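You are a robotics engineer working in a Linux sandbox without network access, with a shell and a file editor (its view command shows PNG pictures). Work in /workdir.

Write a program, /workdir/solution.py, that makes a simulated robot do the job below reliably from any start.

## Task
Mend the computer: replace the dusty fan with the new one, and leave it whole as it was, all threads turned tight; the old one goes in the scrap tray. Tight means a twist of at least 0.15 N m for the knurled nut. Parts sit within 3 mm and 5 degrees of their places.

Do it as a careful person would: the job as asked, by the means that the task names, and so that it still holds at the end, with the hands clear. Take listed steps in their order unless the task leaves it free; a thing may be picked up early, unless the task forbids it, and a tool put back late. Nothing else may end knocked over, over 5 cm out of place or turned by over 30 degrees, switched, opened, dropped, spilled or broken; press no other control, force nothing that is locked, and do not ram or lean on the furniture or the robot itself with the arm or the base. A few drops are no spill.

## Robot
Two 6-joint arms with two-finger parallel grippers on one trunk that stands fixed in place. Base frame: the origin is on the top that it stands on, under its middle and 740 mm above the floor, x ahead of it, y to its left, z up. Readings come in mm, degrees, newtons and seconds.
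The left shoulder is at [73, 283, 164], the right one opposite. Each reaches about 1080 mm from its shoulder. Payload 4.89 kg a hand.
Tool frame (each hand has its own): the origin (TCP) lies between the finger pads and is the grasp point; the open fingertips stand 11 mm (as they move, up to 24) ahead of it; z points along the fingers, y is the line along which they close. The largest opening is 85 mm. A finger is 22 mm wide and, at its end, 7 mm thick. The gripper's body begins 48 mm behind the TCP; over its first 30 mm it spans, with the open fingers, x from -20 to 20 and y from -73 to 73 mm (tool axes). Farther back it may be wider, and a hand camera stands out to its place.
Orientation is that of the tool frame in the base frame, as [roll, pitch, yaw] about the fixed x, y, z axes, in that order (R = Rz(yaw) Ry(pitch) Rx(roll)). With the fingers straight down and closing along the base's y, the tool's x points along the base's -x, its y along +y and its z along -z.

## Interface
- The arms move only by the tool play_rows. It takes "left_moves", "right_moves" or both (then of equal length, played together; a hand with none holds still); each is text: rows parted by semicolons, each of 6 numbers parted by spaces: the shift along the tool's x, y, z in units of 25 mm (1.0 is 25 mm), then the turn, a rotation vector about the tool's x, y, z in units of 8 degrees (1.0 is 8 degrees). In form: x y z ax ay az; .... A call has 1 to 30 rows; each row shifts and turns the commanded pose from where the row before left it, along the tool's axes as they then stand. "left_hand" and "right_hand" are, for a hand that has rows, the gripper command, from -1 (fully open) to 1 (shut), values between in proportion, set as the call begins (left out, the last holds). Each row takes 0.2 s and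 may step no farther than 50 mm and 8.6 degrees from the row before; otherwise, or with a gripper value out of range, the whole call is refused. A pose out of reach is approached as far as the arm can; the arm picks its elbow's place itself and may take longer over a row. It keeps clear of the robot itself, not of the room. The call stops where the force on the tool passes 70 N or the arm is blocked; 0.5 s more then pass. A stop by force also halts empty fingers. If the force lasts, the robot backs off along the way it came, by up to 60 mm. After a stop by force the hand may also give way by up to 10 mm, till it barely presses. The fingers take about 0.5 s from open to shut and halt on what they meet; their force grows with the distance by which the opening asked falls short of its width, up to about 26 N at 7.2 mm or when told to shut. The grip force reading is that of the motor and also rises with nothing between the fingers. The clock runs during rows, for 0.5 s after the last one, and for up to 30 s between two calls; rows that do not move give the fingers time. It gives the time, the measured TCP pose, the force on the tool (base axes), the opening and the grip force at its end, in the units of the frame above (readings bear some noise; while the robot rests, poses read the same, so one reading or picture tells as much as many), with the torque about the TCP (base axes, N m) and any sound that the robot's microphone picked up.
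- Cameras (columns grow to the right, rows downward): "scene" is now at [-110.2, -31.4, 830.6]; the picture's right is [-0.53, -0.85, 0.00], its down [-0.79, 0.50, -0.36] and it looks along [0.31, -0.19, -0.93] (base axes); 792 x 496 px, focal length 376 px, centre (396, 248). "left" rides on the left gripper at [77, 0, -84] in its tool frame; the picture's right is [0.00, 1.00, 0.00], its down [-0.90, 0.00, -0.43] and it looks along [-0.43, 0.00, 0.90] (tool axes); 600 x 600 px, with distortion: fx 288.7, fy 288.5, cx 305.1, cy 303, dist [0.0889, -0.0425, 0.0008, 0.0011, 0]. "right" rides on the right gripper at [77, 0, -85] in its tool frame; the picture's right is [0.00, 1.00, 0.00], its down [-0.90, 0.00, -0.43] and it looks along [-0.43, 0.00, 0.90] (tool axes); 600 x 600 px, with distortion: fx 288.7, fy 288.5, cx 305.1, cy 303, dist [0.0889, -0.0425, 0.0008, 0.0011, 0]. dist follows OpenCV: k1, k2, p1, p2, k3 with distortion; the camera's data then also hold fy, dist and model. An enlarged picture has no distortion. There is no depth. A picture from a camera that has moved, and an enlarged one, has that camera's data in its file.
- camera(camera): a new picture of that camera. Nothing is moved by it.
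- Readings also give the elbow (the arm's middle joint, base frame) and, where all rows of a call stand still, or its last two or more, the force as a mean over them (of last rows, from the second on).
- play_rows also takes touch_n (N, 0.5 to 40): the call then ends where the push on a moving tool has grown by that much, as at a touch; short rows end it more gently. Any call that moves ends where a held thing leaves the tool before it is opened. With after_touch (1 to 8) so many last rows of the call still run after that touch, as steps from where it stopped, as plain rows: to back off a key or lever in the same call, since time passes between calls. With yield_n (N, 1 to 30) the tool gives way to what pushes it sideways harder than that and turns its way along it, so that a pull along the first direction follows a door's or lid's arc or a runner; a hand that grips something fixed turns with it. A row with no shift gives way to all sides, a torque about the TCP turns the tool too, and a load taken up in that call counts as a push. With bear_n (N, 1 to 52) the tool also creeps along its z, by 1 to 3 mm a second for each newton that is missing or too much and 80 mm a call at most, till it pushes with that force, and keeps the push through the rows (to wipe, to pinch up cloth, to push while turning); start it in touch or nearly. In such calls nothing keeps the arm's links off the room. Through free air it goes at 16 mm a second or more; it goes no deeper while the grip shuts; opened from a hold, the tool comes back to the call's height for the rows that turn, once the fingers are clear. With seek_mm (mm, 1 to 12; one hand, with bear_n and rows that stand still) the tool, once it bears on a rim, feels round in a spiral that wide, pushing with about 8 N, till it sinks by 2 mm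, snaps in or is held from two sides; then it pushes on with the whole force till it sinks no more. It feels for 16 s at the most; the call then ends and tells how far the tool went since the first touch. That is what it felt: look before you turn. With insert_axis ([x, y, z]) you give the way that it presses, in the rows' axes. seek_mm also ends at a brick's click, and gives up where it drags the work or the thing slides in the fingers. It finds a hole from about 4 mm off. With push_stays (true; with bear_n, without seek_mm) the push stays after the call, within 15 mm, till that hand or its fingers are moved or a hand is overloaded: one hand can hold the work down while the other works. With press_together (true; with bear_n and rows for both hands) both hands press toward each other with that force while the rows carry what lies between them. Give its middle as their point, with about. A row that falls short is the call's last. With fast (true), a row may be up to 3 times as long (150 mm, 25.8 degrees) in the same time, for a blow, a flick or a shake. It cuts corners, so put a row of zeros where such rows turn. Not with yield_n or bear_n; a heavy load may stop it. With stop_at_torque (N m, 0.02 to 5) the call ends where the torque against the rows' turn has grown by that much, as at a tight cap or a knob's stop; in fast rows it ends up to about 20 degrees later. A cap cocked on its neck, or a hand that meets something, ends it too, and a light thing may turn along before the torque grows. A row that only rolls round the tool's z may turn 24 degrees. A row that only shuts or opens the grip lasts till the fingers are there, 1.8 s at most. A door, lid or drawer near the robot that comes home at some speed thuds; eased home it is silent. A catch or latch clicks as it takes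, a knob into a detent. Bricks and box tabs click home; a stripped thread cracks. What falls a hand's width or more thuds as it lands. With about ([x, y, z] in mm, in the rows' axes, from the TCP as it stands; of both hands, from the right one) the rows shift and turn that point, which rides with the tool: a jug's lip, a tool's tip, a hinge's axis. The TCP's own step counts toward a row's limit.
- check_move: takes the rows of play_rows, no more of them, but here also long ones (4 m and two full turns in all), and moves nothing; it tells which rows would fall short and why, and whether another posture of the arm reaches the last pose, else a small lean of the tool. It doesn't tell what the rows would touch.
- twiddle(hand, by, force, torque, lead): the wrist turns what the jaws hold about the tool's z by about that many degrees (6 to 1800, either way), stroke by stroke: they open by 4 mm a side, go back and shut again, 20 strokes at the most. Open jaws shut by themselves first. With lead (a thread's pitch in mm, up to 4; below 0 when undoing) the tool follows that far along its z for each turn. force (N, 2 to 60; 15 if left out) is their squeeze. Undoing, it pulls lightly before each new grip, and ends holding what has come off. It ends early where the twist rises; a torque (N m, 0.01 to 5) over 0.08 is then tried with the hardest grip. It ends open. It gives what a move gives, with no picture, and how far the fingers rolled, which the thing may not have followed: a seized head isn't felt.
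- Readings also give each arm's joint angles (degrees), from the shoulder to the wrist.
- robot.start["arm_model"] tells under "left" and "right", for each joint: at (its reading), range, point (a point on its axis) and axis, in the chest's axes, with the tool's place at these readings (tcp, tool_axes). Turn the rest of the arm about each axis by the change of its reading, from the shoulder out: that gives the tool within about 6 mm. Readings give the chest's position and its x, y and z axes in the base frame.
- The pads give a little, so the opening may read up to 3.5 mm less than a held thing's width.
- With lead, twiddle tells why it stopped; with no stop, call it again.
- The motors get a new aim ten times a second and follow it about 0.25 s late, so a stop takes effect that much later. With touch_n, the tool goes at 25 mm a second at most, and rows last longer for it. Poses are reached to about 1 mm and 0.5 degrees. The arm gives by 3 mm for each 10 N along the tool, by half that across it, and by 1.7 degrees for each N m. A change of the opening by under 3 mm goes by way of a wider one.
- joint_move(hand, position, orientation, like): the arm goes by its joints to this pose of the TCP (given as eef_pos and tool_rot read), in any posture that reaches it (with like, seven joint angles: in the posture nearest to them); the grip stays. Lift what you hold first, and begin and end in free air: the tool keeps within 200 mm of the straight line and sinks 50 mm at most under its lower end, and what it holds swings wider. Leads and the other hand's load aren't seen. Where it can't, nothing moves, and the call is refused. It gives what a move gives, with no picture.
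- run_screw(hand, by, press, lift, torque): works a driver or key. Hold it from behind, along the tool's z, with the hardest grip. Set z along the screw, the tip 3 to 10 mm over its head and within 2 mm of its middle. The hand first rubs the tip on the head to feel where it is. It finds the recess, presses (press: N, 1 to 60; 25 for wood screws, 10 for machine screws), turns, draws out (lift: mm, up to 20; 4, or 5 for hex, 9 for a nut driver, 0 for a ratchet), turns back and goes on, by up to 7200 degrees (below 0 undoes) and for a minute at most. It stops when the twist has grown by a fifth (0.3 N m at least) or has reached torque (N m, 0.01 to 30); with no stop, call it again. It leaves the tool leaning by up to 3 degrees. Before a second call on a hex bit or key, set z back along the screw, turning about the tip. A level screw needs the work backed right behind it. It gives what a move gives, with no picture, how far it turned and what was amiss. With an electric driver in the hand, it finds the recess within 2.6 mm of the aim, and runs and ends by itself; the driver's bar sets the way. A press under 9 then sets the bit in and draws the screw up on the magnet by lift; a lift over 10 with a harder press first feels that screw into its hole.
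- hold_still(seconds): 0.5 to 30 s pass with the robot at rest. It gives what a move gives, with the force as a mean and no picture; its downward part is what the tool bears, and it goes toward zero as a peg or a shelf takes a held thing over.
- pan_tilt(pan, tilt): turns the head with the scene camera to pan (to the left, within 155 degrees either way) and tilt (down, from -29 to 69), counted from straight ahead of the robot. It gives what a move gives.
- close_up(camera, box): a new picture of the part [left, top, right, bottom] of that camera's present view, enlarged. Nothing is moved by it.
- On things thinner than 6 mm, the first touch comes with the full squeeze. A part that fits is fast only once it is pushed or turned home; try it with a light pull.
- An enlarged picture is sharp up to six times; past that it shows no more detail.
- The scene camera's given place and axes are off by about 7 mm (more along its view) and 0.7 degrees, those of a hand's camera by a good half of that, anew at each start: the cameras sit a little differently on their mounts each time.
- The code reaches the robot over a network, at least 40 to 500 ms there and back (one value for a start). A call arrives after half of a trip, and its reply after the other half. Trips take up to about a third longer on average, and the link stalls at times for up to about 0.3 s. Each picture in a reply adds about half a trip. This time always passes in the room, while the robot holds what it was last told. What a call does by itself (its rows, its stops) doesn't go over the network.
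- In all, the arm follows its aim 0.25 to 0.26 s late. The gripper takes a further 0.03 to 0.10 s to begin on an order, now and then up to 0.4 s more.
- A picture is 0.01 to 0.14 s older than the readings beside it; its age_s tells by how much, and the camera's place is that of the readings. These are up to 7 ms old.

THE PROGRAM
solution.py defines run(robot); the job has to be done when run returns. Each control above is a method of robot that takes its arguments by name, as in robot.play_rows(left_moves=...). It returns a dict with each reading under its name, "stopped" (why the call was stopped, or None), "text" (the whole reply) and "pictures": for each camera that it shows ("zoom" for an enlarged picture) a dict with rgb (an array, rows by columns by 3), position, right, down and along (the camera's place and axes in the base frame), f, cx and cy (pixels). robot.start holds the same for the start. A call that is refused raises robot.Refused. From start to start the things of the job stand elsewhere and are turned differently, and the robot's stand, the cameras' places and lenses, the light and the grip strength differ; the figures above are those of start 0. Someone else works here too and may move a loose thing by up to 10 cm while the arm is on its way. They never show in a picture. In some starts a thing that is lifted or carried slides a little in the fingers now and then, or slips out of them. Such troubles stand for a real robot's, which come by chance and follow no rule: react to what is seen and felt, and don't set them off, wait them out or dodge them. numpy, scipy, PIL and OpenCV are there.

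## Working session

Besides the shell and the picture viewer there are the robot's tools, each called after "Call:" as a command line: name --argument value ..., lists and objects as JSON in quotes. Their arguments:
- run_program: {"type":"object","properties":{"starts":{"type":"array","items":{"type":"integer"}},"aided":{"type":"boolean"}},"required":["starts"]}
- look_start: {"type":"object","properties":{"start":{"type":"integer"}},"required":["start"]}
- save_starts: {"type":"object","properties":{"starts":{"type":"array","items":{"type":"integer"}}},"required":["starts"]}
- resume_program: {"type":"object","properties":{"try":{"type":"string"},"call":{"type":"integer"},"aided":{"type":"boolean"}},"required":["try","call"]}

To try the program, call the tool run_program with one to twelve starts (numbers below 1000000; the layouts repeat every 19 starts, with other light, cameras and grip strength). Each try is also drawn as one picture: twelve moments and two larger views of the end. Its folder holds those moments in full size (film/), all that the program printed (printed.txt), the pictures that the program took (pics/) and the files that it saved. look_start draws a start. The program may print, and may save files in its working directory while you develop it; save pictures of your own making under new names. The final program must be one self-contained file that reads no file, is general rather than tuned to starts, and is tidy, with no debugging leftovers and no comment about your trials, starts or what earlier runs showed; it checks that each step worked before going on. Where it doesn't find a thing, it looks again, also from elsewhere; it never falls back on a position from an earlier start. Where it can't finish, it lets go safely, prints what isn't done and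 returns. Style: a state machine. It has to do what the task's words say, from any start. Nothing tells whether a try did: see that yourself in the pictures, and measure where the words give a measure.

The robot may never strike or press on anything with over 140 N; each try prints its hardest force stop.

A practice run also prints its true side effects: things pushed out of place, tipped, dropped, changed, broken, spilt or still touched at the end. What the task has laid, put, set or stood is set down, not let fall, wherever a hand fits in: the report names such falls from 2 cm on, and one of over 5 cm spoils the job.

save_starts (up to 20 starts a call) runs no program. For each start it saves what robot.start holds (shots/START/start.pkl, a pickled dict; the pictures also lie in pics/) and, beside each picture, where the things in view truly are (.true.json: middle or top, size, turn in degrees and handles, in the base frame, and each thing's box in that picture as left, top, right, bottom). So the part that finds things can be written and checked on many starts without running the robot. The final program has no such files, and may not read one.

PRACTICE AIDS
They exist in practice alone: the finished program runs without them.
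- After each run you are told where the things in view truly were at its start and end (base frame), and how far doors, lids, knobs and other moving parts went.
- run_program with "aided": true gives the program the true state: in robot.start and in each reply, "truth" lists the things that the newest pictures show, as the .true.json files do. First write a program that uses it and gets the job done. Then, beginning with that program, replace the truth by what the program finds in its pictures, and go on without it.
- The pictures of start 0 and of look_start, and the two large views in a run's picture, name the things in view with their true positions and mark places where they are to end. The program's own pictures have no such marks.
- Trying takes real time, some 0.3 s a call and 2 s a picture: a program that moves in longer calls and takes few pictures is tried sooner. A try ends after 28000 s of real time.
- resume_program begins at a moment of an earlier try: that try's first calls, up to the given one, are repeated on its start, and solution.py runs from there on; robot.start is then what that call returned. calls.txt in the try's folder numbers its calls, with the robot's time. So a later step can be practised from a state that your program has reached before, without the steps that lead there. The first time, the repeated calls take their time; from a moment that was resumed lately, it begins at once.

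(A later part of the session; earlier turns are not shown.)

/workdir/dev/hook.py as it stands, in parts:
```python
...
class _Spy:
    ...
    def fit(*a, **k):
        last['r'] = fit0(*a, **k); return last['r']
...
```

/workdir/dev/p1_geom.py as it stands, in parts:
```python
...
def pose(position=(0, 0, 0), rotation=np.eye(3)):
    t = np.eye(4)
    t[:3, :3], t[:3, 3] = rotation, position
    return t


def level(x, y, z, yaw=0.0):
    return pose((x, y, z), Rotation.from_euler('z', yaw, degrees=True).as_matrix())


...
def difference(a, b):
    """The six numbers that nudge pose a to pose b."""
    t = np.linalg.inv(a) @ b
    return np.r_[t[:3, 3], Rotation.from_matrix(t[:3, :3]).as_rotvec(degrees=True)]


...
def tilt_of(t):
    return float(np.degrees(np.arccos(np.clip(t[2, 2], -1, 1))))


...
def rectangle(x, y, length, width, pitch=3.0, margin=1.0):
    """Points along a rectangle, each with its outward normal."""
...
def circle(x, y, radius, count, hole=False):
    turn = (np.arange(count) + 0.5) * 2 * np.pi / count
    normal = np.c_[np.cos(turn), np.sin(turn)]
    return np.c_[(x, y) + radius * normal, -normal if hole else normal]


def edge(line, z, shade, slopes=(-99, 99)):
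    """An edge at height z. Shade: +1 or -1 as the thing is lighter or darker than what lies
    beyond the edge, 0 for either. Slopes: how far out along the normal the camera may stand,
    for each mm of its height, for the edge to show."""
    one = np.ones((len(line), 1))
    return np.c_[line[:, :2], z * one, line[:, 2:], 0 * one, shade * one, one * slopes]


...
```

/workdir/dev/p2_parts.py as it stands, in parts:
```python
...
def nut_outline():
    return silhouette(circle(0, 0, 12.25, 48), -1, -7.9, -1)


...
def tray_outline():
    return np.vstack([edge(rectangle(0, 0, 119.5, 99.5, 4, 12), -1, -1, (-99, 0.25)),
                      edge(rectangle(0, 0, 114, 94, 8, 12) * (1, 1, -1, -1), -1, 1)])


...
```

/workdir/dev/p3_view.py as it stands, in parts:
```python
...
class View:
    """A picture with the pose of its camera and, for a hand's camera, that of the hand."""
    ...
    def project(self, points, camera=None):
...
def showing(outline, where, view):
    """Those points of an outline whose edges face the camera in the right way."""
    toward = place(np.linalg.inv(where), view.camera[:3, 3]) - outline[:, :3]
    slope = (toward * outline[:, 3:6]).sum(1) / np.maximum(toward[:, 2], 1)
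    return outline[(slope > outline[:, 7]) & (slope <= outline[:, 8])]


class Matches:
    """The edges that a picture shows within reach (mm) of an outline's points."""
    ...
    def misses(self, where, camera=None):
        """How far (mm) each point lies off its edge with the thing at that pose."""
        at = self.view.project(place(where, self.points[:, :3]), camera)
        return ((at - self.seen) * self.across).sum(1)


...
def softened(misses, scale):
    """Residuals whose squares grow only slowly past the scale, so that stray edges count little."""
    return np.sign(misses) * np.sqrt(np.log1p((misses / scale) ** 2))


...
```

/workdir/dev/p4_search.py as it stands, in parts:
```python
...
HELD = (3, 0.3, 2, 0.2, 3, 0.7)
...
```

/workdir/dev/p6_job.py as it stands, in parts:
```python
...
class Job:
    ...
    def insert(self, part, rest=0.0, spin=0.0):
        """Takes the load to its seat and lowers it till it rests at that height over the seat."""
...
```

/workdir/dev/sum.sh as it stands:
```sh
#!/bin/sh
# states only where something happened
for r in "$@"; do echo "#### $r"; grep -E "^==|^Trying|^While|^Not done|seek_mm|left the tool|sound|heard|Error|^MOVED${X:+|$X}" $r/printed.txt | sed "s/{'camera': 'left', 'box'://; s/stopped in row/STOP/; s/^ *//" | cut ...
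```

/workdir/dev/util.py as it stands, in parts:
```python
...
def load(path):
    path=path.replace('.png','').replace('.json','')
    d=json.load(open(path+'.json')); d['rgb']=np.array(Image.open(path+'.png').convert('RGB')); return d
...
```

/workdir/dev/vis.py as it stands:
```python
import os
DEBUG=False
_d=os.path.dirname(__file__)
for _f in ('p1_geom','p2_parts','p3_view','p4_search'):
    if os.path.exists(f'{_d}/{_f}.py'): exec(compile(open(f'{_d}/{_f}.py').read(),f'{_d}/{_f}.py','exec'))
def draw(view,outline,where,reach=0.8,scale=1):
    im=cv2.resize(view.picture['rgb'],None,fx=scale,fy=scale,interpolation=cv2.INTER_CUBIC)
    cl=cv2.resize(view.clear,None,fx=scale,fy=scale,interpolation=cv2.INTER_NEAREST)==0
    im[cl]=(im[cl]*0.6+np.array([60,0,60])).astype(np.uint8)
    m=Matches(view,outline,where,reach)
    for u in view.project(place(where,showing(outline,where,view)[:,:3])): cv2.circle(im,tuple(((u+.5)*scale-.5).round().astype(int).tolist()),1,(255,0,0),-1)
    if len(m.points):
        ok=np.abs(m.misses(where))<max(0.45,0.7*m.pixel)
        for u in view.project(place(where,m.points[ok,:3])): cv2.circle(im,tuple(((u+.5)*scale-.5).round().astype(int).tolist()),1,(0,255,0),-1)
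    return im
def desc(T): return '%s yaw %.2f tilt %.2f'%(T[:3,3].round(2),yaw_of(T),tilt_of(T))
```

Call:
run_program --starts '[11,12,13,14,15,18]' --aided true

```text
start 11: the program ran to its end; ended at 506 s after 361 calls; force stops 0; side effects: none; picture: runs/021_start11/film.png
truly, at the start (base frame, mm): fan middle [278.0, -78.0, 18.0], turned -85.0 degrees; air duct middle [196.0, 132.0, 46.0], turned -90.0 degrees; knurled nut middle [196.0, 100.0, 60.0], turned -90.0 degrees; dusty fan middle [196.0, 160.0, 43.0], turned -90.0 degrees; scrap tray top [152.0, -229.0, 4.0], turned -83.0 degrees; vice screw bar middle [790.0, 125.0, 106.0], turned to 0.0 degrees (shut 0.0, open 200.0); vice jaw middle [790.0, 199.0, 130.0], slid to -0.0 (shut 0.0, open 80.0); computer leaflet middle [556.0, 515.0, 133.0], turned -90.0 degrees
truly, at the end (base frame, mm): fan middle [192.0, 161.0, 43.0], turned -91.0 degrees; air duct middle [192.0, 134.0, 46.0], turned -91.0 degrees; knurled nut middle [191.0, 101.0, 60.0], turned 122.0 degrees; dusty fan middle [151.0, -232.0, 12.0], turned -143.0 degrees; scrap tray top [152.0, -229.0, 4.0], turned -83.0 degrees; computer leaflet middle [556.0, 515.0, 133.0], turned -90.0 degrees; red patch lead middle [320.0, 530.0, 2.0]; yellow patch lead middle [320.0, 594.0, 2.0]
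truly, parts that move: vice screw bar turns from 0 (shut) to 200 (open) degrees: 0 at the start, 0 to 0 on the way, 0 at the end; vice jaw slides from 0 (shut) to 80 (open) mm: -0 at the start, -0 to -0 on the way, -0 at the end
                                                                                                                                                                                                                                                                                                                                                                                                                                                                                                                                                                                                                                                                                                                                                                                                                                                                                                                                                                                                                                                                                                                                                                                                                                                                                                                                                                                                                                                                                                                                                                                                                                                                                                                                                                                                                                                                                                                                                                                                                                                                                                                                                                                                                                                          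                                                                                                                                                                                                                                                                                                                                        .

start 12: the program ran to its end; ended at 730 s after 470 calls; force stops 0; side effects: none; picture: runs/021_start12/film.png
truly, at the start (base frame, mm): fan middle [149.0, -105.0, 18.0], turned -129.0 degrees; air duct middle [196.0, 132.0, 46.0], turned -90.0 degrees; knurled nut middle [196.0, 100.0, 60.0], turned -90.0 degrees; dusty fan middle [196.0, 160.0, 43.0], turned -90.0 degrees; scrap tray top [165.0, -240.0, 4.0], turned -102.0 degrees; computer leaflet middle [556.0, 515.0, 133.0], turned -90.0 degrees; vice jaw middle [790.0, 199.0, 130.0], slid to -0.0 (shut 0.0, open 80.0); vice screw bar middle [790.0, 125.0, 106.0], turned to 0.0 degrees (shut 0.0, open 200.0); lab balance tare button middle [930.0, 501.0, 121.0], slid to -0.0 (shut 0.0, open 2.0); balance pan middle [870.0, 621.0, 153.0], turned 0.0 degrees; red patch lead middle [320.0, 530.0, 2.0]
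truly, at the end (base frame, mm): fan middle [194.0, 161.0, 43.0], turned -92.0 degrees; air duct middle [194.0, 133.0, 46.0], turned -92.0 degrees; knurled nut middle [193.0, 101.0, 60.0], turned 121.0 degrees; dusty fan middle [160.0, -240.0, 12.0], turned -102.0 degrees; scrap tray top [165.0, -240.0, 4.0], turned -102.0 degrees; computer leaflet middle [556.0, 515.0, 133.0], turned -90.0 degrees; red patch lead middle [320.0, 530.0, 2.0]; yellow patch lead middle [320.0, 594.0, 2.0]
truly, parts that move: vice jaw slides from 0 (shut) to 80 (open) mm: -0 at the start, -0 to -0 on the way, -0 at the end; vice screw bar turns from 0 (shut) to 200 (open) degrees: 0 at the start, 0 to 0 on the way, 0 at the end; lab balance tare button slides from 0 (shut) to 2 (open) mm: -0 at the start, -0 to -0 on the way, -0 at the end
                                                                                                                                                                                                                                                                                                                                                                                                                                                                                                                                                                                                                                                                                                                                                                                                                                                                                                                                                                                                                                                                                                                                                                                                                                                                                                                                                                                                                                                                                                                                                                                                                          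                                                                                                                                                                                                                                                                                                                                                                                                                                                                                                                                                                                                                                                                                                                                                                                                                                                                                                                                                                        .

start 13: the program ran to its end; ended at 470 s after 313 calls; force stops 0; side effects: none; picture: runs/021_start13/film.png
truly, at the start (base frame, mm): fan middle [113.0, -72.0, 18.0], turned 62.0 degrees; air duct middle [146.0, 132.0, 46.0], turned -90.0 degrees; knurled nut middle [146.0, 100.0, 60.0], turned -90.0 degrees; dusty fan middle [146.0, 160.0, 43.0], turned -90.0 degrees; scrap tray top [134.0, -227.0, 4.0], turned -97.0 degrees; computer leaflet middle [499.0, 515.0, 133.0], turned -91.0 degrees; balance pan middle [820.0, 622.0, 153.0], turned 0.0 degrees; vice screw bar middle [740.0, 125.0, 106.0], turned to 0.0 degrees (shut 0.0, open 200.0); lab balance side door middle [921.0, 620.0, 252.0], slid to 0.0 (shut 0.0, open 108.0); vice jaw middle [740.0, 200.0, 130.0], slid to -0.0 (shut 0.0, open 80.0); lab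 balance tare button middle [880.0, 501.0, 121.0], slid to -0.0 (shut 0.0, open 2.0)
truly, at the end (base frame, mm): fan middle [144.0, 161.0, 43.0], turned -92.0 degrees; air duct middle [143.0, 134.0, 46.0], turned -92.0 degrees; knurled nut middle [143.0, 102.0, 60.0], turned 113.0 degrees; dusty fan middle [133.0, -229.0, 12.0], turned -157.0 degrees; scrap tray top [134.0, -227.0, 4.0], turned -97.0 degrees; computer leaflet middle [499.0, 515.0, 133.0], turned -91.0 degrees; red patch lead middle [270.0, 530.0, 2.0]
truly, parts that move: vice screw bar turns from 0 (shut) to 200 (open) degrees: 0 at the start, 0 to 0 on the way, 0 at the end; lab balance side door slides from 0 (shut) to 108 (open) mm: 0 at the start, 0 to 0 on the way, 0 at the end; vice jaw slides from 0 (shut) to 80 (open) mm: -0 at the start, -0 to -0 on the way, -0 at the end; lab balance tare button slides from 0 (shut) to 2 (open) mm: -0 at the start, -0 to -0 on the way, -0 at the end
                                                                                                                                                                                                                                                                                                                                                                                                                                                                                                                                                                                                                                                                                                                                                                                                                                                                                                                                                                                                                                                                                                                                                                                                                                                                                                                                                                                                                                                                      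                                                                                                                                                                                                                                                                                                                                                                                                                                                                                                                                                                                                                                                                                                                                                                                                                                                                                                                                                                                                                                                                                                                            .

start 14: the program ran to its end; ended at 490 s after 339 calls; force stops 0; side effects: none; picture: runs/021_start14/film.png
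truly, at the start (base frame, mm): fan middle [137.0, -23.0, 18.0], turned -135.0 degrees; air duct middle [196.0, 132.0, 46.0], turned -90.0 degrees; knurled nut middle [196.0, 100.0, 60.0], turned -90.0 degrees; dusty fan middle [196.0, 160.0, 43.0], turned -90.0 degrees; scrap tray top [177.0, -232.0, 4.0], turned -87.0 degrees; computer leaflet middle [546.0, 525.0, 133.0], turned -90.0 degrees; balance pan middle [870.0, 621.0, 153.0], turned 0.0 degrees; vice screw bar middle [790.0, 125.0, 106.0], turned to 0.0 degrees (shut 0.0, open 200.0); lab balance tare button middle [930.0, 501.0, 121.0], slid to -0.0 (shut 0.0, open 2.0); vice jaw middle [790.0, 199.0, 130.0], slid to -0.0 (shut 0.0, open 80.0); lab balance side door middle [972.0, 620.0, 252.0], slid to 0.0 (shut 0.0, open 108.0); repair board middle [249.0, 70.0, 5.0], turned -90.0 degrees
truly, at the end (base frame, mm): fan middle [194.0, 162.0, 43.0], turned -92.0 degrees; air duct middle [193.0, 136.0, 46.0], turned -92.0 degrees; knurled nut middle [192.0, 103.0, 60.0], turned 123.0 degrees; dusty fan middle [178.0, -231.0, 12.0], turned -147.0 degrees; scrap tray top [177.0, -232.0, 4.0], turned -87.0 degrees; computer leaflet middle [546.0, 525.0, 133.0], turned -90.0 degrees; red patch lead middle [320.0, 530.0, 2.0]; yellow patch lead middle [320.0, 594.0, 2.0]
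truly, parts that move: vice screw bar turns from 0 (shut) to 200 (open) degrees: 0 at the start, 0 to 0 on the way, 0 at the end; lab balance tare button slides from 0 (shut) to 2 (open) mm: -0 at the start, -0 to -0 on the way, -0 at the end; vice jaw slides from 0 (shut) to 80 (open) mm: -0 at the start, -0 to -0 on the way, -0 at the end; lab balance side door slides from 0 (shut) to 108 (open) mm: 0 at the start, 0 to 0 on the way, 0 at the end
                                                                                                                                                                                                                                                                                                                                                                                                                                                                                                                                                                                                                                                                                                                                                                                                                                                                                                                                                                                                                                                                                                                                                                                                                                                                                                                                                                                                                                                                                                                                                                                                                                                                                                                                                                                                                                                                                                                                                                                                                          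                                                                                                                                                                                                                                                                                                                                                                                                                                                                                                                                                                        .

start 15: the program ran to its end; ended at 417 s after 301 calls; force stops 0; side effects: none; picture: runs/021_start15/film.png
truly, at the start (base frame, mm): fan middle [198.0, -185.0, 18.0], turned -5.0 degrees; air duct middle [196.0, 32.0, 46.0], turned -90.0 degrees; knurled nut middle [196.0, 0.0, 60.0], turned -90.0 degrees; dusty fan middle [196.0, 60.0, 43.0], turned -90.0 degrees; vice jaw middle [790.0, 99.0, 130.0], slid to -0.0 (shut 0.0, open 80.0); vice screw bar middle [790.0, 25.0, 106.0], turned to 0.0 degrees (shut 0.0, open 200.0); computer leaflet middle [554.0, 424.0, 133.0], turned -90.0 degrees; repair board middle [249.0, -30.0, 5.0], turned -90.0 degrees; class computer middle [214.0, 30.0, 37.0], turned -90.0 degrees
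truly, at the end (base frame, mm): fan middle [196.0, 61.0, 43.0], turned -91.0 degrees; air duct middle [195.0, 33.0, 46.0], turned -91.0 degrees; knurled nut middle [195.0, 1.0, 60.0], turned 113.0 degrees; dusty fan middle [220.0, -336.0, 12.0], turned -174.0 degrees; scrap tray top [219.0, -334.0, 4.0], turned -84.0 degrees; computer leaflet middle [554.0, 424.0, 133.0], turned -90.0 degrees; red patch lead middle [320.0, 430.0, 2.0]; yellow patch lead middle [320.0, 494.0, 2.0]; black patch lead middle [320.0, 558.0, 2.0]
truly, parts that move: vice jaw slides from 0 (shut) to 80 (open) mm: -0 at the start, -0 to -0 on the way, -0 at the end; vice screw bar turns from 0 (shut) to 200 (open) degrees: 0 at the start, 0 to 0 on the way, 0 at the end
                                                                                                                                                                                                                                                                                                                                                                                                                                                                                                                                                                                                                                                                                                                                                                                                                                                                                                                                                                                                                                                                                                                                                                                                                                                                                                                                                                                                                                                                                                                                                                                                                                                                                                    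                                                                                                                                                                                                                                                                                                                                                                                                                                                                                                                                                                                                                                                                                                                                                                                                                                                                                              .

start 18: the program ran to its end; ended at 564 s after 367 calls; force stops 0; side effects: none; picture: runs/021_start18/film.png
truly, at the start (base frame, mm): fan middle [175.0, -98.0, 18.0], turned -97.0 degrees; air duct middle [196.0, 132.0, 46.0], turned -90.0 degrees; knurled nut middle [196.0, 100.0, 60.0], turned -90.0 degrees; dusty fan middle [196.0, 160.0, 43.0], turned -90.0 degrees; scrap tray top [191.0, -234.0, 4.0], turned -77.0 degrees; computer leaflet middle [556.0, 515.0, 133.0], turned -90.0 degrees; vice jaw middle [790.0, 200.0, 130.0], slid to -0.0 (shut 0.0, open 80.0); vice screw bar middle [790.0, 125.0, 106.0], turned to 0.0 degrees (shut 0.0, open 200.0); red patch lead middle [320.0, 530.0, 2.0]; yellow patch lead middle [320.0, 594.0, 2.0]; balance pan middle [870.0, 622.0, 153.0], turned 0.0 degrees
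truly, at the end (base frame, mm): fan middle [195.0, 161.0, 43.0], turned -92.0 degrees; air duct middle [195.0, 135.0, 46.0], turned -92.0 degrees; knurled nut middle [193.0, 102.0, 60.0], turned 62.0 degrees; dusty fan middle [190.0, -235.0, 12.0], turned -137.0 degrees; scrap tray top [191.0, -234.0, 4.0], turned -77.0 degrees; computer leaflet middle [556.0, 515.0, 133.0], turned -90.0 degrees; red patch lead middle [320.0, 530.0, 2.0]; yellow patch lead middle [320.0, 594.0, 2.0]
truly, parts that move: vice jaw slides from 0 (shut) to 80 (open) mm: -0 at the start, -0 to -0 on the way, -0 at the end; vice screw bar turns from 0 (shut) to 200 (open) degrees: 0 at the start, 0 to 0 on the way, 0 at the end
                                                                                                                                                                                                                                                                                                                                                                                                                                                                                                                                                                                                                                                                                                                                                                                                                                                                                                                                                                                                                                                                                                                                                                                                                                                                                                                                                                                                                                                                                                                                                                                                                                                                                                                                              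                                                                                                                                                                                                                                                                                                                                                                                                                                                                                                                                                                                                                                                                                                                                                                                                                                                    .
```

```bash
cd /workdir; ls runs | tail -7; W=170 dev/sum.sh runs/021_start*; ls runs/021_start12/*.pkl | xargs -n1 basename | tr '\n' ' '
```

```text
020_start8
021_start11
021_start12
021_start13
021_start14
021_start15
021_start18
#### runs/021_start11
SCRAP_FAN: Trying to put the dusty fan in the scrap tray: the dusty fan meets no support where it should.
FIT_FAN: #197 t=314 rows3 {'bear_n': 8, 'seek_mm': 4} -> [192.3, 160.8, 59.2] [-179.8, 0.0, -89.9] F[2.8, 5.0, 10.0] Tz-0.14 gap 50.0 j6 126 ['the left tool went since the first t
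#### runs/021_start12
SCRAP_FAN: Trying to put the dusty fan in the scrap tray: the dusty fan meets no support where it should.
#### runs/021_start13
#### runs/021_start14
FIT_DUCT: #183 t=293 rows3 {'bear_n': 8, 'seek_mm': 4} -> [193.9, 134.9, 61.1] [-179.8, -0.3, -91.2] F[0.4, -0.5, -0.4] Tz0.00 gap 56.7 j6 128 ['the left tool went since the first 
#### runs/021_start15
#### runs/021_start18
FIT_NUT: #246 t=405 rows3 {'bear_n': 8, 'seek_mm': 4} -> [193.6, 101.6, 84.4] [179.9, -1.2, -104.7] F[-0.6, 0.0, 0.3] Tz0.00 gap 23.8 j6 119 ['the left tool went since the first t
view_006_scrap_tray.pkl view_109_scrap_tray.pkl view_111_scrap_tray.pkl view_115_scrap_tray.pkl view_117_scrap_tray.pkl view_138_dusty_fan.pkl view_138_scrap_tray.pkl view_140_dusty_fan.pkl view_140_scrap_tray.pkl view_151_scrap_tray.pkl view_153_scrap_tray.pkl view_157_scrap_tray.pkl view_159_scrap_tray.pkl view_171_dusty_fan.pkl view_171_scrap_tray.pkl view_173_dusty_fan.pkl view_173_scrap_tray.pkl view_184_scrap_tray.pkl view_195_dusty_fan.pkl view_195_scrap_tray.pkl view_207_scrap_tray.pkl view_221_dusty_fan.pkl view_221_scrap_tray.pkl view_232_scrap_tray.pkl view_243_dusty_fan.pkl view_243_scrap_tray.pkl view_249_scrap_tray.pkl view_261_new_fan.pkl view_267_new_fan.pkl view_288_duct.pkl view_291_duct.pkl view_311_nut.pkl view_318_nut.pkl view_414_scrap_tray.pkl 
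```

```bash
cd /workdir; sed -n '/== SCRAP_FAN/,/== FIT_FAN/p' runs/021_start12/printed.txt | grep -E "tray|Trying|touch_n': 4|==" | cut -c5-140 | head -40; cat > dev/t9.py <<'EOF'
import sys,pickle,glob
sys.path.insert(0,'/workdir/dev')
from vis import *
import vis
def loadview(f):
    d=pickle.load(open(f,'rb'))
    v=View(d['picture']); v.camera=d['camera']; v.tool=d['tool']; v.clear=d['clear']
    return v,d
def tile(ims,cols,size,out):
    ims=[cv2.resize(i,(size,size),interpolation=cv2.INTER_AREA) for i in ims]
    while len(ims)%cols: ims.append(np.zeros_like(ims[0]))
    cv2.imwrite(out,np.vstack([np.hstack(ims[k:k+cols]) for k in range(0,len(ims),cols)])[...,::-1])
if __name__=='__main__':
    ims=[]
    for f in ['runs/021_start12/view_109_scrap_tray.pkl','runs/021_start12/view_138_scrap_tray.pkl']:
        v,d=loadview(f); t=d['truth']['scrap tray']
        ims.append(draw(v,tray_outline(),level(*t['centre'][:2],26,t['yaw'])))
    v,d=loadview('runs/021_start12/view_311_nut.pkl')
    im=draw(v,nut_outline(),d['where'],scale=4); u=(v.project(d['where'][:3,3])*4).astype(int)
    ims.append(im[u[1]-300:u[1]+300,u[0]-300:u[0]+300])
    tile(ims,3,620,'/tmp/m.png')
EOF
python3 dev/t9.py
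```

```text
CRAP_FAN after call 107 t=196
see scrap tray NO: [ 157.1 -231.    37.6] yaw 77.6 tilt 0.0 share 0.09 n 162 | true [165.0, -240.0, 13.0] -102.0 tilt 0
see scrap tray NO: [ 164.8 -245.5   34.4] yaw 77.8 tilt 0.0 share 0.48 n 162 | true [165.0, -240.0, 13.0] -102.0 tilt 0
see scrap tray NO: [ 164.8 -251.5   29.3] yaw 77.9 tilt 0.0 share 0.28 n 162 | true [165.0, -240.0, 13.0] -102.0 tilt 0
see scrap tray NO: [ 178.1 -253.9   40.9] yaw 167.8 tilt 0.0 share 0.42 n 162 | true [165.0, -240.0, 13.0] -102.0 tilt 0
see scrap tray NO: [ 158.2 -255.    36.7] yaw 79.8 tilt 0.0 share 0.23 n 162 | true [165.0, -240.0, 13.0] -102.0 tilt 0
see scrap tray NO: [ 166.4 -239.9   24.9] yaw 77.9 tilt 0.0 share 0.55 n 162 | true [165.0, -240.0, 13.0] -102.0 tilt 0
see scrap tray NO: [ 156.  -237.7   25.5] yaw 77.6 tilt 0.0 share 0.48 n 162 | true [165.0, -240.0, 13.0] -102.0 tilt 0
see scrap tray NO: [ 179.  -234.1   29.4] yaw -12.1 tilt 0.0 share 0.31 n 162 | true [165.0, -240.0, 13.0] -102.0 tilt 0
see scrap tray NO: [ 163.7 -252.3   23.6] yaw 77.9 tilt 0.0 share 0.41 n 162 | true [165.0, -240.0, 13.0] -102.0 tilt 0
see scrap tray ok: [ 156.5 -231.4   37.7] yaw 78.2 tilt 0.0 share 0.77 n 132 | true [165.0, -240.0, 13.0] -102.0 tilt 0
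see scrap tray ok: [ 157.3 -232.1   38.7] yaw 77.7 tilt 0.0 share 0.60 n 162 | true [165.0, -240.0, 13.0] -102.0 tilt 0
see scrap tray NO: [ 157.6 -232.9   40. ] yaw 78.0 tilt 0.0 share 0.54 n 116 | true [165.0, -240.0, 13.0] -102.0 tilt 0
see scrap tray NO: [ 161.4 -235.8   40.8] yaw 77.8 tilt 0.0 share 0.38 n 111 | true [165.0, -240.0, 13.0] -102.0 tilt 0
see scrap tray ok: [ 155.9 -235.9   35.8] yaw 77.9 tilt 0.0 share 0.73 n 114 | true [165.0, -240.0, 13.0] -102.0 tilt 0
see scrap tray ok: [ 156.4 -236.4   35.5] yaw 77.9 tilt 0.0 share 0.76 n 115 | true [165.0, -240.0, 13.0] -102.0 tilt 0
  #142 t=261 rows8 {'touch_n': 4} -> [154.1, -237.6, 29.0] [-179.9, -0.7, -162.2] F[-0.2, 0.1, -0.3] Tz-0.04 gap 50.0 j6 88 
ng to put the dusty fan in the scrap tray: the dusty fan meets no support where it should.
  #145 t=271 rows8 {'touch_n': 4} -> [421.8, -130.5, 24.1] [179.9, -0.9, -90.7] F[-0.4, 0.7, 0.7] Tz0.02 gap 50.0 j6 134 ['stopped in ro
  #146 t=272 rows5 {'touch_n': 4} -> [422.2, -130.3, 24.1] [179.9, -0.9, -90.7] F[0.0, 0.1, 0.3] Tz-0.02 gap 50.0 j6 134 ['stopped in ro
CRAP_FAN after call 149 t=276
see scrap tray NO: [ 158.4 -236.3   33.7] yaw 77.7 tilt 0.0 share 0.34 n 156 | true [165.0, -240.0, 13.0] -102.0 tilt 0
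see scrap tray NO: [ 166.4 -244.5   29.5] yaw 77.8 tilt 0.0 share 0.54 n 158 | true [165.0, -240.0, 13.0] -102.0 tilt 0
see scrap tray NO: [ 163.7 -249.6   24.7] yaw 77.7 tilt 0.0 share 0.51 n 159 | true [165.0, -240.0, 13.0] -102.0 tilt 0
see scrap tray NO: [ 178.2 -255.2   41.8] yaw 167.8 tilt 0.0 share 0.34 n 154 | true [165.0, -240.0, 13.0] -102.0 tilt 0
see scrap tray NO: [ 152.7 -242.    32.7] yaw 77.7 tilt 0.0 share 0.45 n 160 | true [165.0, -240.0, 13.0] -102.0 tilt 0
see scrap tray NO: [ 165.2 -241.2   28.4] yaw 77.7 tilt 0.0 share 0.49 n 162 | true [165.0, -240.0, 13.0] -102.0 tilt 0
see scrap tray NO: [ 155.2 -238.9   28.2] yaw 77.7 tilt 0.0 share 0.45 n 162 | true [165.0, -240.0, 13.0] -102.0 tilt 0
see scrap tray NO: [ 163.6 -252.7   23.8] yaw 77.8 tilt 0.0 share 0.40 n 162 | true [165.0, -240.0, 13.0] -102.0 tilt 0
see scrap tray NO: [ 179.8 -239.8   38.7] yaw -12.1 tilt 0.0 share 0.36 n 162 | true [165.0, -240.0, 13.0] -102.0 tilt 0
see scrap tray ok: [ 156.5 -231.3   37.7] yaw 78.2 tilt 0.0 share 0.75 n 132 | true [165.0, -240.0, 13.0] -102.0 tilt 0
see scrap tray ok: [ 157.2 -231.9   38.8] yaw 77.8 tilt 0.0 share 0.59 n 162 | true [165.0, -240.0, 13.0] -102.0 tilt 0
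see scrap tray NO: [ 159.  -234.    34.6] yaw 77.7 tilt 0.0 share 0.38 n 87 | true [165.0, -240.0, 13.0] -102.0 tilt 0
see scrap tray ok: [ 153.4 -242.1   35.5] yaw 77.7 tilt 0.0 share 0.63 n 117 | true [165.0, -240.0, 13.0] -102.0 tilt 0
see scrap tray ok: [ 152.9 -243.    35.8] yaw 77.8 tilt 0.0 share 0.64 n 119 | true [165.0, -240.0, 13.0] -102.0 tilt 0
  #175 t=325 rows8 {'touch_n': 4} -> [151.9, -243.6, 29.4] [180.0, 0.0, 167.7] F[-0.9, -0.1, 0.6] Tz-0.01 gap 49.8 j6 58 
ng to put the dusty fan in the scrap tray: the dusty fan meets no support where it should.
  #178 t=334 rows8 {'touch_n': 4} -> [303.0, -197.6, 23.5] [-179.9, 0.3, 178.9] F[-0.4, -0.5, 1.4] Tz0.04 gap 49.8 j6 56 ['stopped in ro
  #179 t=335 rows3 {'touch_n': 4} -> [303.0, -197.2, 23.2] [-179.9, 0.0, 178.9] F[-0.2, 0.6, 0.8] Tz0.00 gap 49.8 j6 56 ['stopped in row
CRAP_FAN after call 182 t=338
```

View /tmp/m.png

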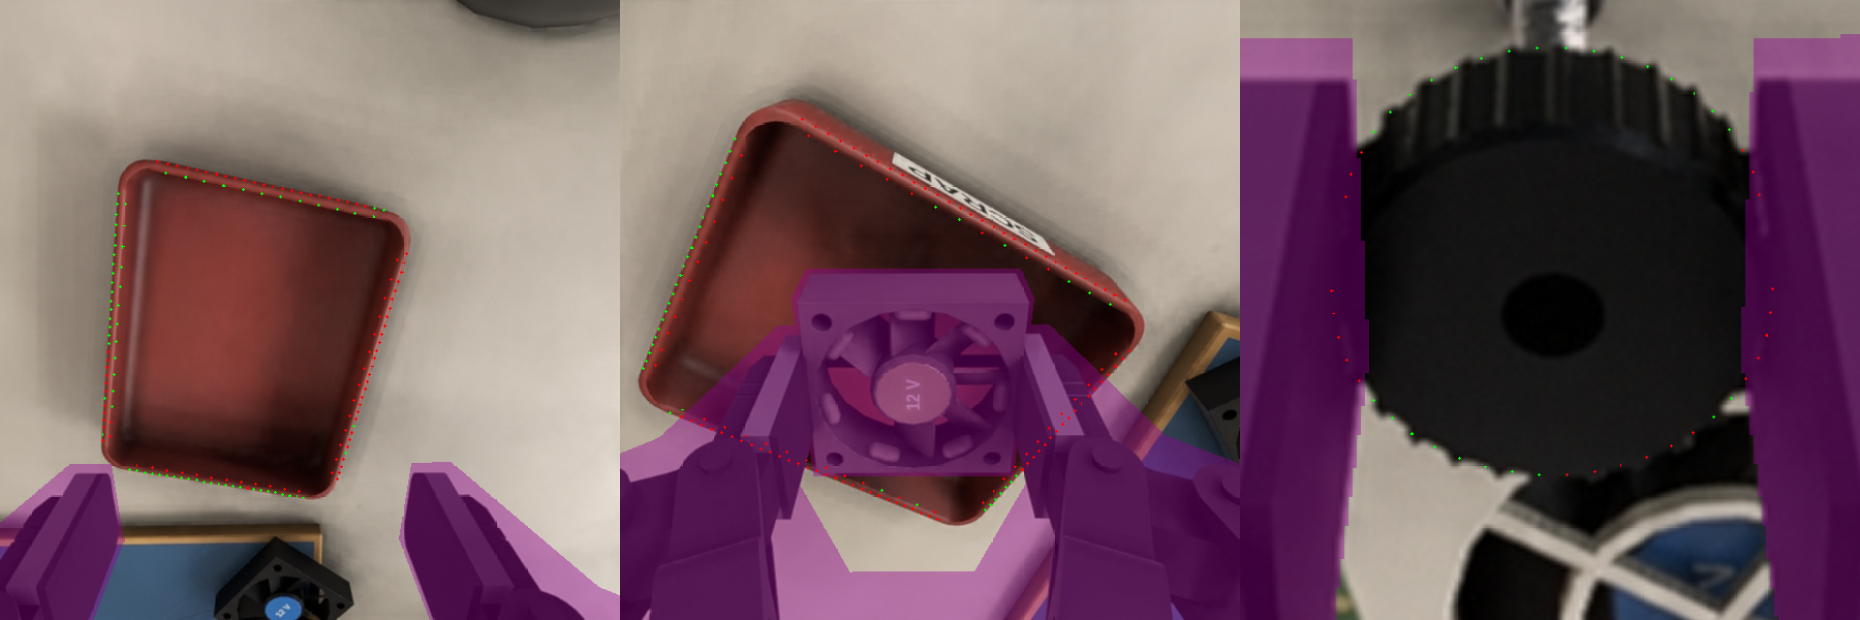

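```bash
cd /workdir; cat > dev/t10.py <<'EOF'
import sys; sys.path.insert(0,'/workdir/dev')
from t9 import *
np.set_printoptions(suppress=True,precision=2,linewidth=200)
V=[]
for f in sorted(glob.glob('runs/021_start*/view_*scrap_tray.pkl')):
    v,d=loadview(f); t=d['truth'].get('scrap tray')
    if t and d['tool'] is not None and (len(V)<8 or 'start12' not in f): V.append((f,v,level(*t['centre'][:2],26,t['yaw'])))
def model(p):
    L,W,zt,Lb,Wb,zb,Li,Wi,zi=p
    return np.vstack([edge(rectangle(0,0,119.5,99.5,4,12)*(L/119.5,W/99.5,1,1),zt,-1,(-99,0)),edge(rectangle(0,0,119.5,99.5,4,12)*(Lb/119.5,Wb/99.5,1,1),zb,-1,(0.1,99)),
       edge(rectangle(0,0,114,94,4,12)*(Li/114,Wi/94,-1,-1),zi,1,(-99,0.0))])
p=np.array([120.5,100.5,-1,119,99,-25,115,95,-1.])
poses=[w for _,_,w in V]
for it,reach in enumerate((3,2,1.2,0.8)):
    out=model(p); out=np.c_[out,np.arange(len(out))]
    Ms=[Matches(v,out,w,reach) for (_,v,_),w in zip(V,poses)]
    def res(x):
        o=model(x[:9]); r=[]
        for k,m in enumerate(Ms):
            m.points[:,:3]=o[m.points[:,9].astype(int),:3]
            a,b,c=x[9+3*k:12+3*k]
            r+= [softened(m.misses(V[k][2]@level(a,b,0,c)),reach/3),np.array([a,b,c])/0.7]
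        return np.concatenate(r)
    x=least_squares(res,np.r_[p,np.zeros(3*len(V))] if it==0 else x,max_nfev=15).x; p=x[:9]
    poses=[V[k][2]@level(*x[9+3*k:11+3*k],0,x[11+3*k]) for k in range(len(V))]
    print(reach,p,len(V))
o=model(p); n=len(rectangle(0,0,119.5,99.5,4,12))
for (f,v,w0),w in zip(V,poses):
    s=[]
    for part in (o[:n],o[n:2*n],o[2*n:]):
        if len(showing(part,w,v))==0: s.append('-');continue
        m=Matches(v,part,w,1.2); s.append('%d/%d'%((np.abs(m.misses(w))<max(.45,.7*m.pixel)).sum() if len(m.points) else 0,m.in_view))
    print(f[9:25],s,end=' | ')
EOF
python3 dev/t10.py
```

```text
3 [119.42  98.31  -0.72 117.21  97.15 -28.99 114.01  96.96   1.74] 29
2 [119.33  98.21  -0.6  115.99  95.54 -33.84 113.89  96.9    1.85] 29
1.2 [119.29  98.18  -0.52 115.53  94.46 -37.05 113.95  96.61   1.35] 29
0.8 [119.24  98.16  -0.47 115.27  94.11 -37.91 113.98  96.59   1.73] 29
start11/view_119 ['110/110', '-', '-'] | start11/view_137 ['44/44', '13/30', '20/28'] | start11/view_139 ['48/52', '7/30', '24/28'] | start11/view_150 ['77/83', '-', '24/24'] | start11/view_166 ['44/44', '12/30', '17/28'] | start11/view_172 ['79/79', '19/30', '27/28'] | start11/view_325 ['64/64', '10/30', '26/28'] | start12/view_109 ['85/85', '-', '24/24'] | start13/view_109 ['79/85', '-', '24/24'] | start13/view_111 ['81/85', '-', '24/24'] | start13/view_113 ['69/85', '25/25', '24/24'] | start13/view_130 ['42/50', '13/30', '18/28'] | start13/view_136 ['78/78', '20/30', '17/28'] | start13/view_281 ['65/65', '13/30', '17/28'] | start14/view_105 ['84/85', '-', '24/24'] | start14/view_107 ['80/85', '-', '24/24'] | start14/view_109 ['85/85', '25/25', '24/24'] | start14/view_122 ['47/47', '12/30', '12/28'] | start14/view_128 ['77/77', '19/30', '13/28'] | start14/view_307 ['65/65', '7/30',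 '17/28'] | start15/view_103 ['81/81', '-', '24/24'] | start15/view_119 ['38/38', '20/30', '27/28'] | start15/view_125 ['71/71', '11/30', '19/28'] | start15/view_270 ['67/67', '12/30', '28/28'] | start18/view_128 ['80/83', '-', '24/24'] | start18/view_148 ['43/43', '5/30', '17/28'] | start18/view_150 ['44/44', '15/30', '15/28'] | start18/view_156 ['79/79', '-', '22/28'] | start18/view_336 ['68/68', '2/30', '27/28'] | 
```

```bash
cd /workdir; sed -i 's/    L,W,zt,Lb,Wb,zb,Li,Wi,zi=p/    L,W,zt,Lb,Wb,zb,Li,Wi,zi=p; zb=-25; zi=-0.5/; s/p=np.array(\[120.5,100.5,-1,119,99,-25,115,95,-1.\])/p=np.array([119.2,98.2,-.5,117,97,-25,114,94,-1.])/' dev/t10.py; python3 dev/t10.py | cut -c1-900; cat > dev/t11.py <<'EOF'
import sys; sys.path.insert(0,'/workdir/dev')
from t9 import *
np.set_printoptions(suppress=True,precision=1,linewidth=200)
DOWN=pose(rotation=np.diag([1.0,-1,-1]))
def nut2(rh=2.5,near=True):
    o=[nut_outline(),edge(circle(0,0,rh,12,hole=True),0,0)]
    if near: o.append(edge(circle(0,0,11.4,32),0,0,(0.15,99)))
    return np.vstack(o)
for f in sorted(glob.glob('runs/021_start*/view_*_nut.pkl')):
    v,d=loadview(f); t=d['truth']['knurled nut']
    s='%s true z %.0f tilt %s'%(f[9:25],t['centre'][2]+7,t['tilt'])
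    for o in (nut_outline(),nut2(2.3,False),nut2(2.3)):
        w,sh,n=fit(v,o,d['where'],HELD,(3,1.5,.8))
        s+=' | z %.1f tilt %.1f sh %.2f %s'%(w[2,3],tilt_of(w),sh,difference(DOWN,np.linalg.inv(v.tool)@w)[[0,2,4]])
    print(s)
EOF
python3 dev/t11.py
```

```text
3 [     119.45       98.33       -0.79      118.23       96.76 -2027118.29      113.62       96.22   -31253.9 ] 29
2 [ 1.19e+02  9.83e+01 -7.81e-01  1.18e+02  9.61e+01  4.65e+09  1.14e+02  9.63e+01 -5.94e+09] 29
1.2 [ 1.19e+02  9.83e+01 -7.79e-01  1.18e+02  9.56e+01  1.55e+12  1.14e+02  9.62e+01 -1.95e+11] 29
0.8 [ 1.20e+02  9.84e+01 -8.68e-01  1.19e+02  9.55e+01  1.50e+13  1.14e+02  9.62e+01  2.06e+13] 29
start11/view_119 ['109/110', '-', '-'] | start11/view_137 ['44/44', '18/30', '16/28'] | start11/view_139 ['48/52', '10/30', '24/28'] | start11/view_150 ['77/83', '-', '24/24'] | start11/view_166 ['44/44', '18/30', '17/28'] | start11/view_172 ['79/79', '0/30', '26/28'] | start11/view_325 ['64/64', '15/30', '24/28'] | start12/view_109 ['85/85', '-', '24/24'] | start13/view_109 ['79/85', '-', '24/24'] | start13/view_111 ['80/85', '-', '24/24'] | start13/view_113 ['69/85', '25/25', '24/24'] | start13/view_130 ['42/49', '18/30', '12/28'] | start13/view_136 ['78/78', '0/30', '16/28'] | start13/view_281 ['65/65', '17/30', '21/28'] | start14/view_105 ['84/85', '-', '24/24'] | start14/view_107 ['79/85', '-', '24/24'] | start14/view_109 ['85/85', '25/25', '24/24'] | start14/view_122 ['47/47', '18/30', '11/28'] | start14/view_128 ['59/77', '17/30', '28/28'] | start14/view_307 ['65/65', '17/30', '19
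start11/view_239 true z 83 tilt 2 | z 82.9 tilt 2.0 sh 0.88 [ -0.1 -13.1   2.1] | z 82.7 tilt 2.8 sh 0.77 [ -0.2 -13.3   2.9] | z 83.9 tilt 0.4 sh 0.85 [  0.4 -12.1   0.5]
start11/view_243 true z 84 tilt 2 | z 83.4 tilt 1.2 sh 1.00 [ -0.2 -13.2   2.6] | z 83.1 tilt 1.8 sh 0.86 [ -0.3 -13.5   3.2] | z 84.4 tilt 1.1 sh 0.91 [  0.4 -12.2   0.4]
start12/view_311 true z 86 tilt 0 | z 85.7 tilt 1.5 sh 0.81 [  0.2 -14.2   1.5] | z 85.4 tilt 2.5 sh 0.70 [  0.1 -14.5   2.5] | z 86.4 tilt 0.1 sh 0.74 [  0.5 -13.5  -0.1]
start12/view_318 true z 82 tilt 0 | z 81.7 tilt 1.2 sh 1.00 [  0.1 -14.2   1.5] | z 81.3 tilt 2.2 sh 0.86 [ -0.  -14.6   2.6] | z 82.3 tilt 0.2 sh 0.85 [  0.4 -13.6   0.2]
start13/view_197 true z 86 tilt 0 | z 84.8 tilt 2.0 sh 1.00 [ -1.2 -14.    1.9] | z 84.4 tilt 2.9 sh 0.86 [ -1.4 -14.4   2.8] | z 85.9 tilt 0.4 sh 0.85 [ -0.5 -12.9  -0.3]
start13/view_201 true z 82 tilt 1 | z 81.7 tilt 0.8 sh 1.00 [ -1.2 -13.9   1.6] | z 81.1 tilt 2.1 sh 0.86 [ -1.5 -14.4   2.9] | z 82.7 tilt 1.1 sh 0.84 [ -0.6 -12.8  -0.3]
start14/view_198 true z 86 tilt 0 | z 85.3 tilt 1.6 sh 0.81 [  0.1 -14.5   1.7] | z 85.0 tilt 2.6 sh 0.73 [ -0.  -14.8   2.7] | z 86.1 tilt 0.1 sh 0.85 [  0.6 -13.7   0. ]
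start14/view_202 true z 84 tilt 1 | z 82.2 tilt 1.3 sh 1.00 [ -0.  -14.8   2.4] | z 82.1 tilt 1.8 sh 0.86 [ -0.1 -14.9   2.9] | z 83.2 tilt 0.7 sh 0.91 [  0.5 -13.8   0.4]
start15/view_190 true z 89 tilt 3 | z 88.0 tilt 1.4 sh 1.00 [  0.  -12.6   1.1] | z 87.8 tilt 2.0 sh 0.86 [ -0.1 -12.8   1.7] | z 89.1 tilt 0.8 sh 0.93 [  0.6 -11.5  -1.1]
start15/view_196 true z 82 tilt 4 | z 80.4 tilt 1.1 sh 1.00 [ -0.3 -13.3   2.3] | z 80.4 tilt 1.1 sh 0.86 [ -0.3 -13.3   2.4] | z 81.9 tilt 2.1 sh 0.87 [  0.4 -11.9  -0.8]
start18/view_232 true z 88 tilt 1 | z 87.2 tilt 1.7 sh 0.91 [ -0.1 -13.1   1.5] | z 86.7 tilt 3.0 sh 0.77 [ -0.3 -13.6   2.9] | z 87.9 tilt 0.3 sh 0.78 [  0.3 -12.4  -0.1]
start18/view_240 true z 81 tilt 1 | z 80.2 tilt 0.7 sh 1.00 [ -0.2 -13.2   1.7] | z 79.7 tilt 1.8 sh 0.84 [ -0.4 -13.7   2.9] | z 80.9 tilt 0.9 sh 0.85 [  0.2 -12.5   0.2]
```

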